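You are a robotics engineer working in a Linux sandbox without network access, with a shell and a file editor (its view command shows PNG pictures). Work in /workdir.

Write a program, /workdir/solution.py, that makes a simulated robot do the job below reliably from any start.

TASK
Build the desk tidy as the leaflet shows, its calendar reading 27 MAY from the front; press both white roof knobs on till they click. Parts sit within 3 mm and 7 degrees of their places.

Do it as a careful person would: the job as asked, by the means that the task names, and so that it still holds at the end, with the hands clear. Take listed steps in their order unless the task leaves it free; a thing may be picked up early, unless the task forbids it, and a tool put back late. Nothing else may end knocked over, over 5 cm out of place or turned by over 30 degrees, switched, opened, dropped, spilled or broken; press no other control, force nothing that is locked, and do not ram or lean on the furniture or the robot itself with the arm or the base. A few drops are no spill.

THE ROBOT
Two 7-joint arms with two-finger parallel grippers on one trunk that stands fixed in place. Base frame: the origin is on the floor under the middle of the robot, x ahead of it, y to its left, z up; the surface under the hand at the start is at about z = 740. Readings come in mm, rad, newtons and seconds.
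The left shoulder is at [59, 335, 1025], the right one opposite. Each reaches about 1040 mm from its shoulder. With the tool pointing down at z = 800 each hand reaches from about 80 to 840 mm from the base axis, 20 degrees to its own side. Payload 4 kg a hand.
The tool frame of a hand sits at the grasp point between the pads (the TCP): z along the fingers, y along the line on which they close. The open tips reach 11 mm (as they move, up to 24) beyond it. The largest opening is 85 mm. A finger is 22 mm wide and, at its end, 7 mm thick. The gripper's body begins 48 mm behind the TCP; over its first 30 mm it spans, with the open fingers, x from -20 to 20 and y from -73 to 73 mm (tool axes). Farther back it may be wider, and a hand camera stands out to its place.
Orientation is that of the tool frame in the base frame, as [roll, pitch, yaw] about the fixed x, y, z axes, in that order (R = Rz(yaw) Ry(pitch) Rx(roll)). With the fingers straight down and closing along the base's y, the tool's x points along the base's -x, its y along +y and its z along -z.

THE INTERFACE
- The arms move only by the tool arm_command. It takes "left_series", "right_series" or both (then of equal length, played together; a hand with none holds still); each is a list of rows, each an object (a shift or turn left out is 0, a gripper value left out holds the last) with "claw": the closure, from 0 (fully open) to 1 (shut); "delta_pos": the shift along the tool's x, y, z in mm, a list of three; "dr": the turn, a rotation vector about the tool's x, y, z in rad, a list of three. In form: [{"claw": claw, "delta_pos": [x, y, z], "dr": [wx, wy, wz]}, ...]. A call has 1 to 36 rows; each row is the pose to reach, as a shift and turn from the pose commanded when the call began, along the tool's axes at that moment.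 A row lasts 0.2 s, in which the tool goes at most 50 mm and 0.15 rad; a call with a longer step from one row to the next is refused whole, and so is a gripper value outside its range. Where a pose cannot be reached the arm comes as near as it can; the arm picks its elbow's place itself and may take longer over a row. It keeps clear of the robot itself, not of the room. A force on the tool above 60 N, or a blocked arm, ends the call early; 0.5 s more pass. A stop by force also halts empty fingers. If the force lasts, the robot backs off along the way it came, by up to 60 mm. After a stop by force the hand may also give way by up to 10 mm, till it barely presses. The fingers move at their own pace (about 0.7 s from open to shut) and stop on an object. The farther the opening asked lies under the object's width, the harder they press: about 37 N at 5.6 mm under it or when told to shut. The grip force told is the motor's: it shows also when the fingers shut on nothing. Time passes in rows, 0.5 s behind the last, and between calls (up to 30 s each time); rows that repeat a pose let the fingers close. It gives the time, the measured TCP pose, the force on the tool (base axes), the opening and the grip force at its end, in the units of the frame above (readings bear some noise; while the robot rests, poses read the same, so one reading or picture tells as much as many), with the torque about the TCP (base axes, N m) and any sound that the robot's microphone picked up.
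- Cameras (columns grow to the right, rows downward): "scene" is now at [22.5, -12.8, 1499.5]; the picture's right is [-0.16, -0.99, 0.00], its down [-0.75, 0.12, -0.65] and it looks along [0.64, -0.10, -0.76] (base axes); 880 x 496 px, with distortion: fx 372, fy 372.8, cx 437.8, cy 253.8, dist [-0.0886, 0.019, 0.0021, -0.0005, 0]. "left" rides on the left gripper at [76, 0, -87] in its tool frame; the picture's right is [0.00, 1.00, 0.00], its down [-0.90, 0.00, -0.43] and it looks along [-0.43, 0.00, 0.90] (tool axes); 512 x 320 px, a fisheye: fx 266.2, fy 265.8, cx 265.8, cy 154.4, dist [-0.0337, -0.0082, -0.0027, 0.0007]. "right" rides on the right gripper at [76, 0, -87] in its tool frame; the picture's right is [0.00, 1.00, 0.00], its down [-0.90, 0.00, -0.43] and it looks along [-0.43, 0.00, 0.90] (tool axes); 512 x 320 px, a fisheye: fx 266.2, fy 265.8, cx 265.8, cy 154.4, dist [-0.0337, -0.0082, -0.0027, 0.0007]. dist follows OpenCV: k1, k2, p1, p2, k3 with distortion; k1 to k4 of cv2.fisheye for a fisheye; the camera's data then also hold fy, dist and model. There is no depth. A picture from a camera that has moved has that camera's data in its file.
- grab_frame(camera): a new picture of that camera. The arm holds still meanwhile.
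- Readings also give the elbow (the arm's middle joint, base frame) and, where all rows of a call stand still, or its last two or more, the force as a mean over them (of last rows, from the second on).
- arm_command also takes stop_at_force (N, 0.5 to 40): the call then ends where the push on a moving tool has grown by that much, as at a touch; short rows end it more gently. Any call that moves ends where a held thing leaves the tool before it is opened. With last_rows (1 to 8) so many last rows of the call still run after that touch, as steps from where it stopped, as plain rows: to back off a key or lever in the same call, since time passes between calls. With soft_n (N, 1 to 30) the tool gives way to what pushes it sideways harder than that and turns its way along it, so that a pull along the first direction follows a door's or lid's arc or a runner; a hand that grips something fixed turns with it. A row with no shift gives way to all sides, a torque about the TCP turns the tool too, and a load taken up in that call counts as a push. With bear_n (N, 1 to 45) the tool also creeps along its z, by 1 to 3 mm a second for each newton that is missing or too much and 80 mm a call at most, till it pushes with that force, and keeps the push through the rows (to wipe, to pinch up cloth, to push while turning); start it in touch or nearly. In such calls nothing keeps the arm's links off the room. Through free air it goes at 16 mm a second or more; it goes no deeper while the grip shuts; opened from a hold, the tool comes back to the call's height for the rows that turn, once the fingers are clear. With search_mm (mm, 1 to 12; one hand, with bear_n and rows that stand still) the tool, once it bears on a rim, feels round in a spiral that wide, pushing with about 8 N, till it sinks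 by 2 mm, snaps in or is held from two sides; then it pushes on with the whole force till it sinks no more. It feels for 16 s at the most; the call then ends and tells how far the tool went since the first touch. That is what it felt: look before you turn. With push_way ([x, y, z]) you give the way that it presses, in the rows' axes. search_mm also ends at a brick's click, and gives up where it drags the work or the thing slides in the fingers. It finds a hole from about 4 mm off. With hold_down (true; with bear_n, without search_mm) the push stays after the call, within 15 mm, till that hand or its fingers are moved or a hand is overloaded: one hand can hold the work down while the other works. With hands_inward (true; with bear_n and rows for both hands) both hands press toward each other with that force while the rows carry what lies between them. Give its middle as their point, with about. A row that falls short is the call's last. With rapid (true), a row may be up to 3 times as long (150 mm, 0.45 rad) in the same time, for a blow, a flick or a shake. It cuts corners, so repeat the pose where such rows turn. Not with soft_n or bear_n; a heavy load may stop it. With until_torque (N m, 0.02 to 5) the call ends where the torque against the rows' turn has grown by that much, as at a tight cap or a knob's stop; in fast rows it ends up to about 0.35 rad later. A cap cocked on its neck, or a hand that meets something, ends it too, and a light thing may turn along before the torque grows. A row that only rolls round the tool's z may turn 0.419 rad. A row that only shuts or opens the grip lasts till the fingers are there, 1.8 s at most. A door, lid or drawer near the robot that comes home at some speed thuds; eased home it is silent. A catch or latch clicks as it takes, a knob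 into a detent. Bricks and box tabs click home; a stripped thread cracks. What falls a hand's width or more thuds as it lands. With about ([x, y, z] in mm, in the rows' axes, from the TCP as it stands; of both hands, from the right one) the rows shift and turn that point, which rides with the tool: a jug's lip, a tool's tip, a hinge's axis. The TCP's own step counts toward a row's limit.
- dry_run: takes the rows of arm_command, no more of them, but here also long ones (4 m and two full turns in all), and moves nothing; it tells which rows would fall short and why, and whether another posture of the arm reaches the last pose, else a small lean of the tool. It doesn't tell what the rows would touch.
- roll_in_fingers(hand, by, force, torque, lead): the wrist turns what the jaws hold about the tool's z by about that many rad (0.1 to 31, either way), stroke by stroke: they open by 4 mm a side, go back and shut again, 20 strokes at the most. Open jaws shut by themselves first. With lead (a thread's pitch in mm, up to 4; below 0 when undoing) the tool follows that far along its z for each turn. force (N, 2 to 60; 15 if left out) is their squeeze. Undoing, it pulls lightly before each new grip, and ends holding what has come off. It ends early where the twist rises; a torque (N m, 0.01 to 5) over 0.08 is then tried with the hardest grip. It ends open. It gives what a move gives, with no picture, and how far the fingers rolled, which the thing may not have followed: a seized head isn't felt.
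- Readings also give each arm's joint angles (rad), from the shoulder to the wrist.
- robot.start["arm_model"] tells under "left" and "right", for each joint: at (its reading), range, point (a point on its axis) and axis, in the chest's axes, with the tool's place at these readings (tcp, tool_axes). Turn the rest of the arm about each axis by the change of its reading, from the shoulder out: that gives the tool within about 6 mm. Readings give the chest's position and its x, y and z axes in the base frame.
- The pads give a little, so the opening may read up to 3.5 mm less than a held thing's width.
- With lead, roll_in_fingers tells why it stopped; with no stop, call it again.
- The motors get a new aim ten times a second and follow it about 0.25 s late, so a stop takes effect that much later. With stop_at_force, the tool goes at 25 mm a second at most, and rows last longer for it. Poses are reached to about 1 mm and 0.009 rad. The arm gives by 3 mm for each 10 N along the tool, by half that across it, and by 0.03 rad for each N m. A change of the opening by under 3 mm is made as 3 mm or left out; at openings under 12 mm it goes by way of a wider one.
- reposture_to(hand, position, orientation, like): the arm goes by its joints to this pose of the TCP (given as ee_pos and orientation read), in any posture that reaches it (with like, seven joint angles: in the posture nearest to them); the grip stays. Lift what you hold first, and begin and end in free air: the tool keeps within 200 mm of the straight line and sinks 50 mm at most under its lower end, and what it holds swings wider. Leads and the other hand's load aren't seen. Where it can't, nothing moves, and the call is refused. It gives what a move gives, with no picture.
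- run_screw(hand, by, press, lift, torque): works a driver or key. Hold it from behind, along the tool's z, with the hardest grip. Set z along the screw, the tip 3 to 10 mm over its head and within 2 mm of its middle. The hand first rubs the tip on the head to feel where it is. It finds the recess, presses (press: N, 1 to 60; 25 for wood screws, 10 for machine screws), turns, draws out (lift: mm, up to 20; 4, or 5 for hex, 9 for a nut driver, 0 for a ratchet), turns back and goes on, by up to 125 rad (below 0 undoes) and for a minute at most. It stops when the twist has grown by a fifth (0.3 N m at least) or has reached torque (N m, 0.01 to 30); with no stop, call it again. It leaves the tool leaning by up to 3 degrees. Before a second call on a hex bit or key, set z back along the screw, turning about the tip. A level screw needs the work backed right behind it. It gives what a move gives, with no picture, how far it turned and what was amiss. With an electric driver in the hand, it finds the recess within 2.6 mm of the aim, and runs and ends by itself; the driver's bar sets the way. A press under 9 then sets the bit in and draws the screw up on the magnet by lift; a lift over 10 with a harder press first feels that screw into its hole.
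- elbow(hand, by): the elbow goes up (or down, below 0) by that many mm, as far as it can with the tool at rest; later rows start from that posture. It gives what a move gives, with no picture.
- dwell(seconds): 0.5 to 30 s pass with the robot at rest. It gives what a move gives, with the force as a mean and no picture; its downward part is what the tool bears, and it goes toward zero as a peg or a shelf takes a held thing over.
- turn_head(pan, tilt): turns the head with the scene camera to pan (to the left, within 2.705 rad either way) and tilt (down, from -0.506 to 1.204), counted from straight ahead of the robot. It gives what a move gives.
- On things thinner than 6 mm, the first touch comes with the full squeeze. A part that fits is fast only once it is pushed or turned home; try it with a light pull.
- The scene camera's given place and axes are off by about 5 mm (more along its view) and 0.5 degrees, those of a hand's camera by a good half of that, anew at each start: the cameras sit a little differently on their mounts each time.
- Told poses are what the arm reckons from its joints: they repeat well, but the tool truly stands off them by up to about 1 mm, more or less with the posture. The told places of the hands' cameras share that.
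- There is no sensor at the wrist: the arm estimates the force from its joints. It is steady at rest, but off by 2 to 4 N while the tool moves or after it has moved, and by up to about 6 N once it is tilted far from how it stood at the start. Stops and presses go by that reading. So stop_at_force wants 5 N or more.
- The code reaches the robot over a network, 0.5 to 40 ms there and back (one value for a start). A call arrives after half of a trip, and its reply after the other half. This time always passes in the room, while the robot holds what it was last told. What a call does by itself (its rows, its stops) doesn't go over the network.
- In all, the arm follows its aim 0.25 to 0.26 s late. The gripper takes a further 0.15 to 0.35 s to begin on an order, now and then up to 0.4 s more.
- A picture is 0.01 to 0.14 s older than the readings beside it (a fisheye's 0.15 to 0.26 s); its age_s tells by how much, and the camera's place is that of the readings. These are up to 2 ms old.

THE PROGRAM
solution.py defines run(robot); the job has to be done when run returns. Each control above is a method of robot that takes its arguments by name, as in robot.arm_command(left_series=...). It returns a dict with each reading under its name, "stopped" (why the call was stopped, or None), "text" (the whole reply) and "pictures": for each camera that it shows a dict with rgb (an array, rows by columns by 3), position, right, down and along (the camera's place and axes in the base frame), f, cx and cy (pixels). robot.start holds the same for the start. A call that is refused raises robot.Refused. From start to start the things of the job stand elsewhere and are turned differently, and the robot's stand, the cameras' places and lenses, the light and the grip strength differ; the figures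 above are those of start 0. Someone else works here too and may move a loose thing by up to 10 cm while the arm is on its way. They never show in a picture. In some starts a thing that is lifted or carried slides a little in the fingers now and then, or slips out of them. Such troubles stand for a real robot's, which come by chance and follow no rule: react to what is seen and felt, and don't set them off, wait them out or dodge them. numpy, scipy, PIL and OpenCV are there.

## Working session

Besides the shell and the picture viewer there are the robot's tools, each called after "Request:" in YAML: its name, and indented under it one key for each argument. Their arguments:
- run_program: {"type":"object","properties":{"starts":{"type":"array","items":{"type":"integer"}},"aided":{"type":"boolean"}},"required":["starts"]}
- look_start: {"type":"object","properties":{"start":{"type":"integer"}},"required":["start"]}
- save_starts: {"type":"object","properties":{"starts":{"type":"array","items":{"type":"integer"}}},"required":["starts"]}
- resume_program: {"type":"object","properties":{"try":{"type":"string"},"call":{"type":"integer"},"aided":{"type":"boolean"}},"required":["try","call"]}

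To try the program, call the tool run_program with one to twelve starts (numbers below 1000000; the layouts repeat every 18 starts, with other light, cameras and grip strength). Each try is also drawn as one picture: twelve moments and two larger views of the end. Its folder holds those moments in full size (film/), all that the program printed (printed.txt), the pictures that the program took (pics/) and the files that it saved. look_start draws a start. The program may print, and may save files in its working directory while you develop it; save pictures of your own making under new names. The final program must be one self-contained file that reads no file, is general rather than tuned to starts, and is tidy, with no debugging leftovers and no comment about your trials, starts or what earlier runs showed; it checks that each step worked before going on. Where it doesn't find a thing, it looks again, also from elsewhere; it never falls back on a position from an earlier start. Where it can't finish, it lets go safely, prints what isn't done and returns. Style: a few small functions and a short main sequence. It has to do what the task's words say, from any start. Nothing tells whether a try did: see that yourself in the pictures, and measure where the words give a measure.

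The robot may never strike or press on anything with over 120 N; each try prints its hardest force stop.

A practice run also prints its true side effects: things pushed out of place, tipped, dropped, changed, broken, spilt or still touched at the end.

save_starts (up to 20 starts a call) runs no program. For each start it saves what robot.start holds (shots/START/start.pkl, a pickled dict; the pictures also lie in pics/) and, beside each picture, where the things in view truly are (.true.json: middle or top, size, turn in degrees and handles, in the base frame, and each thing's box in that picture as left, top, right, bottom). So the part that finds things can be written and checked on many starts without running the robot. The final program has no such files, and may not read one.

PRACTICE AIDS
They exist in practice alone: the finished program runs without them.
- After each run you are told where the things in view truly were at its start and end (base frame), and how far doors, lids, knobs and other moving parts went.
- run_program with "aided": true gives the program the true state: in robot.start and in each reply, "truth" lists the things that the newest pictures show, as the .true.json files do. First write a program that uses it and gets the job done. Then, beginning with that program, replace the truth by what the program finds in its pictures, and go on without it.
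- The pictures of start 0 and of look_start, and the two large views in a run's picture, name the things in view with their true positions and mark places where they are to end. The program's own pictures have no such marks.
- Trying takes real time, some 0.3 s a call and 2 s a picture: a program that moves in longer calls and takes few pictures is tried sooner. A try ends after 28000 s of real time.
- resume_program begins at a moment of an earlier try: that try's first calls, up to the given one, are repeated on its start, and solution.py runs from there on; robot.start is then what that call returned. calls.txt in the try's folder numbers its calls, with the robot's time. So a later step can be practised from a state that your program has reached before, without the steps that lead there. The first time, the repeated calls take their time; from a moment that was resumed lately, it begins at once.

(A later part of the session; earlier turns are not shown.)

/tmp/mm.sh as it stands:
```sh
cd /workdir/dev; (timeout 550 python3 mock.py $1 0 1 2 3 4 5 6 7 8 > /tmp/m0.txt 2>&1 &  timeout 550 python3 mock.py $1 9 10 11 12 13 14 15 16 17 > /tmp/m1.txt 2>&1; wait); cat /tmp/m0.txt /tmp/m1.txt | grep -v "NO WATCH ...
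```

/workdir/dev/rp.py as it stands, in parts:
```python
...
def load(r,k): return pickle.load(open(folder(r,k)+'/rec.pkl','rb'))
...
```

```bash
cd /workdir/dev; grep -c "upper arm" ../runs/02[0-9]_*/log.txt | grep -v ":0"; grep -h "STOPPED" ../runs/02[789]_*/log.txt | sed 's/^[0-9]*@[0-9]* //; s/row [0-9]*/row N/' | cut -c1-150 | sort | uniq -c; grep -n -B1 "NOTE" src/*.py | grep -v "^--" | cut -c1-150 | grep -B1 -E "return NOTE|else None|as why" ; awk 'length>125{print FILENAME": "FNR": "length}' src/*.py; cat build.sh
```

```text
../runs/027_start322/log.txt:11
../runs/029_start439/log.txt:2
      7 STOPPED arm_command stopped in row N (left hand): the held thing left the tool; the commanded pose is now the measured one
      6 STOPPED arm_command stopped in row N (right hand): the arm was blocked (upper arm on something outside); the commanded pose is now the measured one
      3 STOPPED arm_command stopped in row N (right hand): the held thing left the tool; the commanded pose is now the measured one
      1 STOPPED reposture_to stopped (left hand): the held thing left the tool; the commanded pose is now the measured one
      2 STOPPED reposture_to stopped (right hand): the arm was blocked (upper arm on something outside); the commanded pose is now the measured one
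     11 STOPPED reposture_to stopped (right hand): the held thing left the tool; the commanded pose is now the measured one
src/40_desk.py-109-                break
src/40_desk.py:110:        NOTE("travel", arm.name, [(round(s, 1), len(r)) for s, r in found]) if spare < 0 else None
--
src/50_find.py:164:    NOTE("prints", part.name, best, second, np.argmax(scores))
src/50_find.py-191-        except Mishap as why:
--
src/50_find.py-328-            desk.base.T, arm.camera.local = T, mount
src/50_find.py:329:            return NOTE("mount", arm.name, len(views), twist(arm.camera.T) / [1, 1, 1, DEG, DEG, DEG])
--
src/70_job.py:96:    NOTE("held", np.round([r.edges for r in results], 2), best.hue, twist(best.T @ inv(T)) / [1, 1, 1, DEG, DEG, DEG])
src/70_job.py-107-        except Mishap as why:
--
src/70_job.py:399:    NOTE("SITS", part.name, edges, offset(desk, part) / [1, 1, 1, DEG, DEG, DEG])
src/70_job.py-448-        except Mishap as why:
src/17_parts.py: 111: 149
src/17_parts.py: 124: 133
src/17_parts.py: 125: 136
src/17_parts.py: 128: 171
src/20_vision.py: 310: 128
src/20_vision.py: 390: 127
src/30_arm.py: 61: 126
src/40_desk.py: 94: 136
src/40_desk.py: 140: 128
src/50_find.py: 102: 126
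src/50_find.py: 135: 135
src/60_plan.py: 98: 126
src/60_plan.py: 147: 130
src/60_plan.py: 148: 128
src/60_plan.py: 151: 128
src/60_plan.py: 159: 133
src/60_plan.py: 161: 137
src/60_plan.py: 238: 142
src/70_job.py: 49: 129
src/70_job.py: 104: 126
src/70_job.py: 180: 128
#!/bin/bash
# usage: build.sh [extra dev file]
cd /workdir/dev; cat src/*.py > sol.py; cat sol.py ${1:-tail.py} > ../solution.py
```

```bash
cd /workdir/dev; grep -n -B3 "upper arm" ../runs/027_start322/log.txt | cut -c1-170 | head -50; cat > /tmp/u.py <<'E'
import sys,glob,re; sys.path.insert(0,'/workdir/dev')
from rp import *
st,rec=load(27,322)
for i,(n,kw,rep) in enumerate(rec):
    if not isinstance(rep,str) and 'upper arm' in (rep.get('stopped') or ''):
        print(i,n,'R',rep['right_ee_pos'],np.round(rep['right_joint angles'],2),rep['right_elbow'])
E
python /tmp/u.py; cat mock.py | head -80
```

```text
224-700@1231 lower (-0.00,-0.80) 42.55 [-2.   1.8 -0.6] stopped in row 9 (right hand): the force on the tool changed by as much as was asked; the commanded pose now lies 
225-702@1232 tidy 0.46 [0.7 0.5 0.4 0.1 0.4 0.  0.6 0.  0.3 0.4 0. ] [473.42  22.32 757.5 ] -88.75
226-704@1233 held [0.29 0.41 0.54] 0.88 [ -3.01  -2.98  -0.01   0.1    0.03 -29.07]
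227:705@1235 STOPPED arm_command stopped in row 6 (right hand): the arm was blocked (upper arm on something outside); the commanded pose is now the measured one
228:706@1236 lower (1.40,0.00) 49.72 [-1.4  2.9  1. ] stopped in row 3 (right hand): the arm was blocked (upper arm on something outside); the commanded pose is now the m
229-708@1237 tidy 0.54 [0.8 0.5 0.4 0.1 0.6 0.  0.6 0.  0.5 0.  0. ] [473.9   24.98 754.18] -88.32
230-710@1239 held [0.39 0.53 0.71] 0.88 [ -1.12   3.3   -0.1    0.07   0.02 -13.37]
231:711@1240 STOPPED arm_command stopped in row 3 (right hand): the arm was blocked (upper arm on something outside); the commanded pose is now the measured one
232:712@1241 lower (0.70,1.21) 60.79 [-1.9  0.5  1.3] stopped in row 3 (right hand): the arm was blocked (upper arm on something outside); the commanded pose is now the m
233-714@1242 tidy 0.55 [0.7 0.5 0.4 0.2 0.6 0.  0.5 0.  0.6 0.  0. ] [474.13  25.7  753.49] -88.36
234-716@1244 held [0.68 0.75 0.75] 0.86 [-0.14 -1.31  0.02  0.09 -0.04  0.52]
235:717@1245 STOPPED arm_command stopped in row 3 (right hand): the arm was blocked (upper arm on something outside); the commanded pose is now the measured one
236-718@1246 lower (-0.70,1.21) 68.44 [-1.6  2.2  0.2] stopped in row 3 (right hand): the arm was blocked; the commanded pose is now the measured one
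237-720@1247 tidy 0.35 [0.3 0.3 0.4 0.  0.3 0.  0.3 0.  0.4 0.  0. ] [473.36  25.79 753.94] -88.77
238-722@1249 held [0.59 0.64 0.61] 0.81 [-0.37 -0.82 -0.04  0.06 -0.01  0.84]
239:723@1250 STOPPED arm_command stopped in row 3 (right hand): the arm was blocked (upper arm on something outside); the commanded pose is now the measured one
240:724@1251 lower (-1.40,0.00) 74.40 [-2.3  1.   1.6] stopped in row 3 (right hand): the arm was blocked (upper arm on something outside); the commanded pose is now the 
241-726@1252 tidy 0.32 [0.6 0.4 0.1 0.  0.2 0.  0.6 0.  0.2 0.  0. ] [471.83  24.26 755.07] -87.81
242-728@1254 held [0.36 0.63 0.63] 0.77 [-2.01  2.15  0.08  0.12  0.03 -0.13]
243:729@1255 STOPPED arm_command stopped in row 3 (right hand): the arm was blocked (upper arm on something outside); the commanded pose is now the measured one
244:730@1256 lower (-0.70,-1.21) 78.58 [-2.2  0.8  0.4] stopped in row 4 (right hand): the arm was blocked (upper arm on something outside); the commanded pose is now the
245-732@1258 tidy 0.32 [0.3 0.4 0.  0.  0.3 0.  0.4 0.  0.3 0.  0. ] [472.1   23.41 754.93] -87.16
246-734@1259 held [0.46 0.63 0.64] 0.81 [ 0.68 -2.72  0.06  0.03 -0.01 -0.94]
247:735@1260 STOPPED arm_command stopped in row 3 (right hand): the arm was blocked (upper arm on something outside); the commanded pose is now the measured one
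248:736@1262 lower (0.70,-1.21) 85.57 [-2.6  2.8  0. ] stopped in row 4 (right hand): the arm was blocked (upper arm on something outside); the commanded pose is now the 
704 arm_command R [470.8, 13.1, 859.3] [-0.41  1.11 -1.    1.92 -0.46  0.27  1.92] [399.7, -487.9, 1216.0]
705 arm_command R [468.2, 18.4, 860.2] [-0.41  1.13 -1.02  1.92 -0.44  0.26  1.93] [403.0, -488.1, 1211.1]
710 arm_command R [466.1, 23.4, 865.7] [-0.41  1.13 -1.03  1.92 -0.44  0.27  1.94] [404.1, -488.0, 1209.2]
711 arm_command R [462.7, 26.9, 867.4] [-0.41  1.14 -1.04  1.92 -0.42  0.26  1.95] [405.0, -488.1, 1206.0]
716 arm_command R [458.1, 32.1, 873.0] [-0.41  1.14 -1.06  1.92 -0.42  0.26  1.96] [405.9, -489.1, 1203.9]
722 arm_command R [452.9, 39.5, 878.5] [-0.4   1.16 -1.08  1.93 -0.4   0.25  1.98] [407.9, -489.0, 1200.1]
723 arm_command R [450.4, 42.8, 879.4] [-0.4   1.17 -1.09  1.93 -0.39  0.24  1.99] [409.9, -489.1, 1195.9]
728 arm_command R [445.3, 46.8, 883.8] [-0.4   1.17 -1.1   1.94 -0.38  0.24  2.  ] [411.0, -490.0, 1193.0]
729 arm_command R [443.4, 49.7, 884.2] [-0.4   1.18 -1.11  1.94 -0.37  0.24  2.01] [412.9, -489.0, 1189.0]
734 arm_command R [439.3, 53.4, 889.8] [-0.4   1.19 -1.13  1.94 -0.36  0.25  2.01] [414.0, -490.0, 1187.1]
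735 arm_command R [436.8, 55.7, 890.5] [-0.4   1.2  -1.13  1.94 -0.35  0.24  2.02] [415.0, -489.9, 1184.1]
# kinematic mock: perfect vision, checks planning and travel
from t10 import *
import sol, traceback
class Refused(Exception): pass
class M:
    Refused=Refused
    def __init__(s,k):
        s.start=R(k if k<10 or k==11 else 108+k).start; s.st=dict(s.start); s.t=0; s.n=0; s.desk=None
    def setT(s,h,T):
        s.st[h+'_ee_pos']=T[:3,3]; s.st[h+'_orientation']=Rotation.from_matrix(T[:3,:3]).as_euler('xyz'); a=s.desk.arms[HANDS.index(h)]; q=a.posture(T)
        if np.isnan(q).any(): print('   UNREACHABLE',h,T[:3,3].round(),[f.name for f in traceback.extract_stack()[-6:-2]])
        else: s.st[h+'_joint angles']=q*a.signs
    def out(s): s.n+=1; return dict(s.st,stopped=None,text='')
    def reposture_to(s,hand,position,orientation,like):
        s.t+=.8+abs(np.array(like)-s.st[hand+'_joint angles']).max()/.32
        s.setT(hand,pose(position,Rotation.from_euler('xyz',orientation).as_matrix())); return s.out()
    def arm_command(s,**kw):
        h=[h for h in HANDS if h+'_series' in kw][0]; rows=kw[h+'_series']; a=s.desk.arms[HANDS.index(h)]; s.t+=.5+.2*len(rows)
        s.setT(h,a.aim@pose(rows[-1]['delta_pos'],rows[-1].get('dr',(0,0,0))))
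        if 'claw' in rows[-1]: s.st[h+'_grip_width']=85*(1-rows[-1]['claw']) or W[0]; s.t+=.7
        return s.out()
    def dwell(s,seconds): s.t+=seconds; return s.out()
W=[0]; DBG={}; import os; SKIP=[x for x in os.environ.get('ONLY','').split(',') if x]
def go(k,lay,verbose):
    m=M(k); d=Desk(m); m.desk=d
    sol.NOTE=lambda *w: print('  ',*[('%.1f'%x if isinstance(x,float) else x) for x in w]) if w[0] in verbose and (w[0]!='plan' or not w[8] or w[4] or max(w[10])>20) else None
    for a in d.arms: d.park(a)
    for n,T in lay.items(): (d.parts[n] if n in d.parts else getattr(d,n)).local=T
    for n in [*RACKED,'back wall']: d.parts[n].home=d.parts[n].T
    Desk.look=lambda s,a: (m.dwell(.5),None)[1]
    def sv(desk,arm):
        w=desk.other(arm)
        if arm.held:
            if w.aim is w.rest: print('   NO WATCHER',arm.held.name)
            elif 'watch' in verbose:
                e=(w.T@w.mount)[:3,3]-arm.held.middle; print('   watch',arm.held.name,'d %.0f'%np.linalg.norm(e),'face %.2f'%abs(unit(e)@arm.T[:3,1]),'up %.2f'%unit(e)[2])
        return []
    sol.side_views=sv
    sol.recognise=sol.settle=sol.read_prints=lambda *a: True
    sol.hole_in=lambda *a:-Z
    sol.measure_tidy=lambda *a:1; sol.measure_held=lambda *a:None; sol.fit=lambda *a:[np.ones(30)]
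    sol.search=lambda view,bodies,starts,*a:[(1,bodies[0].T)]
    th=sol.take_hold
    def t(arm,S,T,o,w): W[0]=w; r=th(arm,S,T,o,w); W[0]=0; return r
    sol.take_hold=t
    try:
        for p in d.parts.values():
            if SKIP and p.name not in SKIP and p.shape is not BACK_WALL: p.parent,p.seat,p.local=d.base,p.place,p.place; continue
            t0=time.time(); install(d,p)
            if p.shape is BACK_WALL: persist(d,'base',lambda:bring_round(d),5)
            if 'time' in verbose: print('  ',p.name,'sim %.0f cpu %.1f'%(m.t,time.time()-t0))
        print(k,'OK sim %.0f calls %d'%(m.t,m.n))
    except Trouble as e: print(k,'FAIL',p.name,e,[f.name+str(f.lineno) for f in traceback.extract_tb(e.__traceback__)][2:]); DBG.update(d=d,e=e)
    sol.take_hold=th
def layout(k):
    L=pickle.load(open(f'/tmp/lay{k}.pkl','rb')); K={p.name:p for p in kit()}; D=data(k) if k<10 or k==11 else None
    for n,m in NAMES.items() if D else ():
        t=truth(D,n)
        if t: L[m]=tpose(t[0],BASE if m=='base' else K[m].shape)
    c=L['cream cube']; L['cream cube']=pose(c[:3,3],Z*(-np.pi/2+(heading(c)+np.pi/4)%(np.pi/2)-np.pi/4))@spin(X,-np.pi/2)
    L['roof'][2,3]=754
    return L
if __name__=='__main__':
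    for k in map(int,sys.argv[2:]): go(k,layout(k),sys.argv[1].split(','))
```

```bash
cd /workdir/dev; cat > /tmp/u.py <<'E'
import sys,glob,re; sys.path.insert(0,'/workdir/dev')
from rp import *
st,rec=load(28,403)
for i,(n,kw,rep) in list(enumerate(rec))[727:735]:
    if not isinstance(rep,str) and 'right_elbow' in rep:
        print(i,n,'R',rep['right_ee_pos'],np.round(rep['right_joint angles'],2),rep['right_elbow'],rep['stopped'])
# how far the elbow swivels in the last two batches
for f in sorted(glob.glob('/workdir/runs/029_start*')):
    r,k=map(int,re.findall(r'(\d+)_start(\d+)',f)[0]); st,rec=load(r,k)
    q=np.array([[c[2][h+'_joint angles'][j] for h in('left','right') for j in (2,5)] for c in rec[10:] if not isinstance(c[2],str) and 'right_elbow' in c[2]])
    print(k,np.abs(q[:,[0,2]]).max(0),np.abs(q[:,[1,3]]).min(0))
E
python /tmp/u.py; sh /tmp/mm.sh MISHAP,travel
```

```text
728 arm_command R [210.3, -409.8, 1050.1] [-0.49 -0.33  0.    2.1   0.    1.37  0.49] [-63.8, -270.1, 1422.0] None
729 arm_command R [210.3, -409.8, 1050.1] [-0.49 -0.33  0.    2.1   0.    1.37  0.49] [-63.8, -270.1, 1422.0] None
730 reposture_to R [210.1, -410.0, 1160.2] [-0.47 -0.34  0.01  1.76  0.01  1.72  0.48] [-67.9, -270.9, 1420.9] None
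731 reposture_to R [198.3, -58.0, 1080.7] [ 1.66 -0.36 -0.03  2.27  0.74  0.95  1.04] [79.2, -479.0, 1418.3] None
732 reposture_to R [254.5, -13.4, 996.8] [ 1.38 -0.09  0.    2.41  1.1   0.49  0.8 ] [58.1, -368.0, 1444.0] None
733 dwell R [254.6, -12.8, 997.7] [ 1.38 -0.09  0.01  2.4   1.1   0.49  0.8 ] [58.1, -369.1, 1443.8] None
412 [0.47 0.29] [0.53 0.34]
413 [0.14 0.48] [0.4  0.11]
414 [0.11 0.51] [0.6  0.47]
415 [0.48 0.1 ] [0.49 0.32]
416 [0.1  0.34] [0.38 0.45]
417 [0.18 0.28] [0.59 0.4 ]
424 [0.38 0.26] [0.42 0.38]
426 [0.31 0.3 ] [0.5  0.36]
437 [0.2  0.24] [0.53 0.4 ]
438 [0.14 0.39] [0.28 0.56]
439 [0.19 0.4 ] [0.39 0.28]
441 [0.3  0.28] [0.42 0.28]
   MISHAP there is no way to grip it as it lies
roof: there is no way to grip it as it lies
0 OK sim 1221 calls 679
   travel right []
   travel right [(np.float64(-0.5), 1), (np.float64(-0.5), 1), (np.float64(-0.5), 1), (np.float64(-0.5), 1), (np.float64(-0.0), 2)]
   NO WATCHER pink cube
1 OK sim 1256 calls 693
   NO WATCHER cream cube
   MISHAP there is no way to grip it as it lies
roof: there is no way to grip it as it lies
2 OK sim 1211 calls 673
   NO WATCHER cream cube
3 OK sim 1247 calls 685
   MISHAP there is no way to grip it as it lies
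roof: there is no way to grip it as it lies
4 OK sim 1231 calls 702
   travel right [(np.float64(-1.3), 1), (np.float64(-1.3), 1), (np.float64(-1.3), 1), (np.float64(-1.3), 1), (np.float64(-1.8), 2), (np.float64(-2.9), 3), (np.float64(-3.0), 3), (np.float64(-3.0), 3),
   travel right [(np.float64(-2.8), 1), (np.float64(-2.8), 1), (np.float64(-2.8), 1), (np.float64(-2.8), 1), (np.float64(-3.2), 2), (np.float64(-3.3), 3), (np.float64(-2.6), 3), (np.float64(-2.6), 3),
5 OK sim 1309 calls 718
   travel left []
   MISHAP there is no way to grip it as it lies
roof: there is no way to grip it as it lies
6 OK sim 1387 calls 736
   travel right [(np.float64(-12.1), 1), (np.float64(-12.1), 1), (np.float64(-12.1), 1), (np.float64(-12.1), 1), (np.float64(-12.1), 1)]
   travel left [(np.float64(-8.7), 1), (np.float64(-8.7), 1), (np.float64(-8.7), 1), (np.float64(-8.7), 1), (np.float64(-4.7), 2), (np.float64(-14.3), 3), (np.float64(-14.3), 3), (np.float64(-14.3), 3
   travel left [(np.float64(-1.1), 1), (np.float64(-1.1), 1), (np.float64(-1.1), 1), (np.float64(-1.1), 1), (np.float64(-0.7), 2), (np.float64(-5.4), 3), (np.float64(-5.4), 3), (np.float64(-5.4), 3), 
   NO WATCHER cream cube
7 OK sim 1209 calls 663
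8 OK sim 1292 calls 687
9 OK sim 1250 calls 694
10 OK sim 1230 calls 672
11 OK sim 1274 calls 699
   MISHAP there is no way to grip it as it lies
roof: there is no way to grip it as it lies
12 OK sim 1295 calls 711
   NO WATCHER cream cube
   MISHAP there is no way to grip it as it lies
roof: there is no way to grip it as it lies
13 OK sim 1347 calls 708
   MISHAP there is no way to grip it as it lies
right knob: there is no way to grip it as it lies
14 OK sim 1272 calls 690
15 OK sim 1340 calls 712
   MISHAP there is no way to grip it as it lies
roof: there is no way to grip it as it lies
16 OK sim 1353 calls 705
   travel right [(np.float64(-14.0), 3), (np.float64(-14.0), 3), (np.float64(-14.0), 3), (np.float64(-14.0), 3), (np.float64(-12.1), 3), (np.float64(-11.4), 3)]
   travel right [(np.float64(-10.8), 3)]
   MISHAP there is no way to grip it as it lies
roof: there is no way to grip it as it lies
17 OK sim 1325 calls 703
```

```bash
cd /workdir/dev; awk 'length>120 && !/NOTE/{print FILENAME":"FNR":"$0}' src/*.py | sed 's/src\///'; python -c "import pycodestyle" ; python -c "import black"
```

```text
17_parts.py:111:        Part("back wall", BACK_WALL, pose(24 * Y), [g for x in (0, -57, 57) for g in grips([x, 0, 54], Y, 6, (0, 15, 30, 40, 50), cost=abs(x) / 30)],
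17_parts.py:116:               grips([-6, 0, 52], Y, 6, (0, 15)) + grips([-6, 0, 58], Y, 6, (0, 15, 30), cost=1)) for n, s in sides.items()),
17_parts.py:120:             way=[pose(-28 * Y) @ W for W in (rolled(2, 28, 7, -31.5), rolled(2, 22, 7, -31.5), rolled(-0.8, 22, 7, -31.5),
17_parts.py:124:        Part("green bar", bar("green"), pose([0, -6.5, 38]), grips(Z * -4, Y, 12, (0, 15)), BAR_WAYS, [pose(-21 * Y)], 5.5, "shelf"),
17_parts.py:125:        Part("blue bar", bar("blue"), pose([0, -18.5, 38]), grips(Z * -0.3, Y, 12, (0, 15)), BAR_WAYS, [pose(-12.5 * Y)], 5.5, "shelf"),
17_parts.py:128:        Part("pink cube", cube("pink"), pose([-18.5, -19, 62]), cube_hold, on="shelf", way=[pose([4, -1, 50]), pose([4, -1, 4]), pose([-0.3, -1, 4]), pose([-0.3, -1, 0])],
17_parts.py:134:        Part("roof", ROOF, pose([0, -10, 84]), grips(Z * -4, Y, 58, (0, 15, 30)) + grips(Z * 1.5, Y, 58, (0, 15), cost=1.5),
20_vision.py:161:        alike = [c for c in COLOURS if colour == "orange" or np.hypot(*np.subtract(COLOURS[c], COLOURS[colour])[:2]) < 0.33]
20_vision.py:310:        best = np.maximum(best, cv2.filter2D(flat, -1, inner / inner.sum() - (1.4 if shape is KNOB else 0.7) * rim / rim.sum()))
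20_vision.py:355:        astray = np.maximum(abs(lowest - 52) - 53, np.linalg.norm(poses[:, :3] @ [*shape.middle, 1] - near, axis=1) - 120)
20_vision.py:390:            ink = cv2.morphologyEx(view.sample(view.pixels(points), view.logs).mean(-1), cv2.MORPH_BLACKHAT, np.ones((15, 15)))
30_arm.py:61:        over = np.stack([0.3 - bend, 0.6 - bend, bend - 2.1, abs(roll) - 0.6, 0.7 - pitch, pitch - 1.7, abs(twirl) - 1.9], -1)
40_desk.py:94:        steps = np.vstack([np.linspace(a, b, int(np.abs(b - a) @ [25, 25, 10, 20, 12, 12, 6]) + 3) for a, b in zip(joints, joints[1:])])
40_desk.py:95:        rooms, places = np.array([self.arm_room(arm, q) for q in steps]), np.array([arm.chain(q)[2][:2, 3] for q in steps])
40_desk.py:96:        wanted = np.minimum(np.min([rooms[k] + np.linalg.norm(places - places[k], axis=1) / 5 for k in (0, -1)], 0), 22) - 4
40_desk.py:103:            ends = [U if U is arm.rest else pose(unit((arm.shoulder - U[:3, 3]) * [1, 1, 0]) * inward) @ U @ pose(-Z * back)
40_desk.py:140:        choices = np.array(list(itertools.product((1, 1.15, 1.3, 1.5), range(0, 360, 30), (15, 33, 48, 62), range(0, 360, 20))))
50_find.py:102:    for part in sorted(loose, key=lambda p: (p.shape.colours[-1] not in ("pink", "green", "blue"), -p.shape.size[:2].prod())):
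50_find.py:135:        for U, leeway, bonus in (T, [5, 5, 5, 0.04, 0.04, 0.1], 0), (firm, [5, 5, 0.1, lean, lean, 0.1], 0.08 + 0.1 * (shape is KNOB)):
50_find.py:147:        best = max([best, *(pair for kick in np.r_[AXES, -AXES] for pair in fits(best[1].T @ pose(4 * kick)))], key=by_merit)
50_find.py:224:    scores = np.array([np.max([0 * is_at(Z), *(score * is_at(place) for score, place in peaks)], 0) for _, peaks in sighted])
60_plan.py:44:        stages = [pose(at, Z * a * DEG) @ rest for at in self.spots for a in range(0, 360, 45) for rest in part.shape.rests]
60_plan.py:47:        self.is_start, self.is_goal, self.slack = kinds == 0, kinds == 1, np.r_[slack, np.zeros(len(kinds) - len(slack))]
60_plan.py:55:            costs[:, i][upright] = (arm.strain(T) + arm.strain(raised(T, max(desk.lift(part), 70))) + 2 * slant[upright] ** 2
60_plan.py:73:        """Whether the hand, with the grip's pose T on the part, comes in along its fingers without touching the part."""
60_plan.py:74:        hands = [Body(gripper(round(w)), T @ pose(-Z * back)) for w, back in ((grip.width + 1, 0), (width, 0), (width, 20))]
60_plan.py:98:        hands = [Body(gripper(round(grip.width)), T) for T in way] + [Body(gripper(round(let_go_width(grip.width))), way[-1])]
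60_plan.py:114:             "tilts", np.degrees(np.arccos(-np.array([(self.poses[n] @ grip.T)[2, 2] for n in (a, b)]).clip(-1, 1))).round())
60_plan.py:135:            if all([self.holds_up(self.take, a, option) & self.holds_up(self.leave, b, option) for a, option, b in steps]):
60_plan.py:147:        turns = Rotation.from_euler("ZYZ", list(itertools.product(range(0, 360, 30), range(0, 181, 45), range(0, 360, 45))), True)
60_plan.py:148:        airs = np.array([pose(at + 170 * Z, R) @ pose(-self.part.shape.middle) for at in self.spots for R in turns.as_matrix()])
60_plan.py:151:        strains = {o: arm.strain(airs @ grip.T) + arm.strain(airs @ grip.T @ pose(-Z * BACK_OFF)) + 3 * (airs @ grip.T)[:, 2, 2]
60_plan.py:159:            if cost < np.inf and self.holds_up(self.take, a, o) and self.holds_up(self.leave, b, p) and self.can_pass(first, second):
60_plan.py:161:                    limbs = [arm.limbs(np.nan_to_num(arm.posture(airs[i] @ grip.T))) for arm, grip in (self.options[o], self.options[p])]
60_plan.py:162:                    if (strains[o][i] + strains[p][i] < np.inf and self.desk.room([limbs[0][2], limbs[1][2]], self.part) > 20
60_plan.py:207:    tools[:, :3, :3] = Rotation.from_euler("ZYZ", random.uniform([0, 122, 0], [360, 180, 360], (400, 3)), True).as_matrix()
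60_plan.py:213:        if sweep_cost(desk, desk.arms[i], np.array([raised(T, 30), T, *between(T, pose(shift) @ T, 6)]), 0, part) < np.inf:
70_job.py:49:    for on_top, shift in itertools.product((False, True) if part.tried["touch"] % 3 else (True, False), slides(desk, part)[:12]):
70_job.py:104:    for T in itertools.islice(desk.viewpoints(watcher, part, min(170 + part.shape.size.max() / 1.5, 235), keep_off=hands), 4):
70_job.py:172:    for at, *angles in itertools.product(free_spots(desk, part), range(0, 360, 45), range(125, 181, 11), range(0, 360, 45)):
70_job.py:180:FEELERS = [(0, 0)] * 2 + [(r * np.cos(a), r * np.sin(a)) for r, n in ((0.8, 4), (1.4, 6)) for a in np.arange(n) * 2 * np.pi / n]
70_job.py:258:    costs = [arm.strain(T) + arm.strain(raised(T, 90)) + arm.detour(T) + 3 * (arm.aim is arm.rest) for arm, T in options]
70_job.py:304:        start = aimed(centre + Z * (height + tip_reach(RAILS) - 3) - ahead * min(height * angle / 2, 10), -Z, flip * aside)Traceback (most recent call last):
  File "<string>", line 1, in <module>
    import pycodestyle
ModuleNotFoundError: No module named 'pycodestyle'
Traceback (most recent call last):
  File "<string>", line 1, in <module>
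    import black
ModuleNotFoundError: No module named 'black'
```

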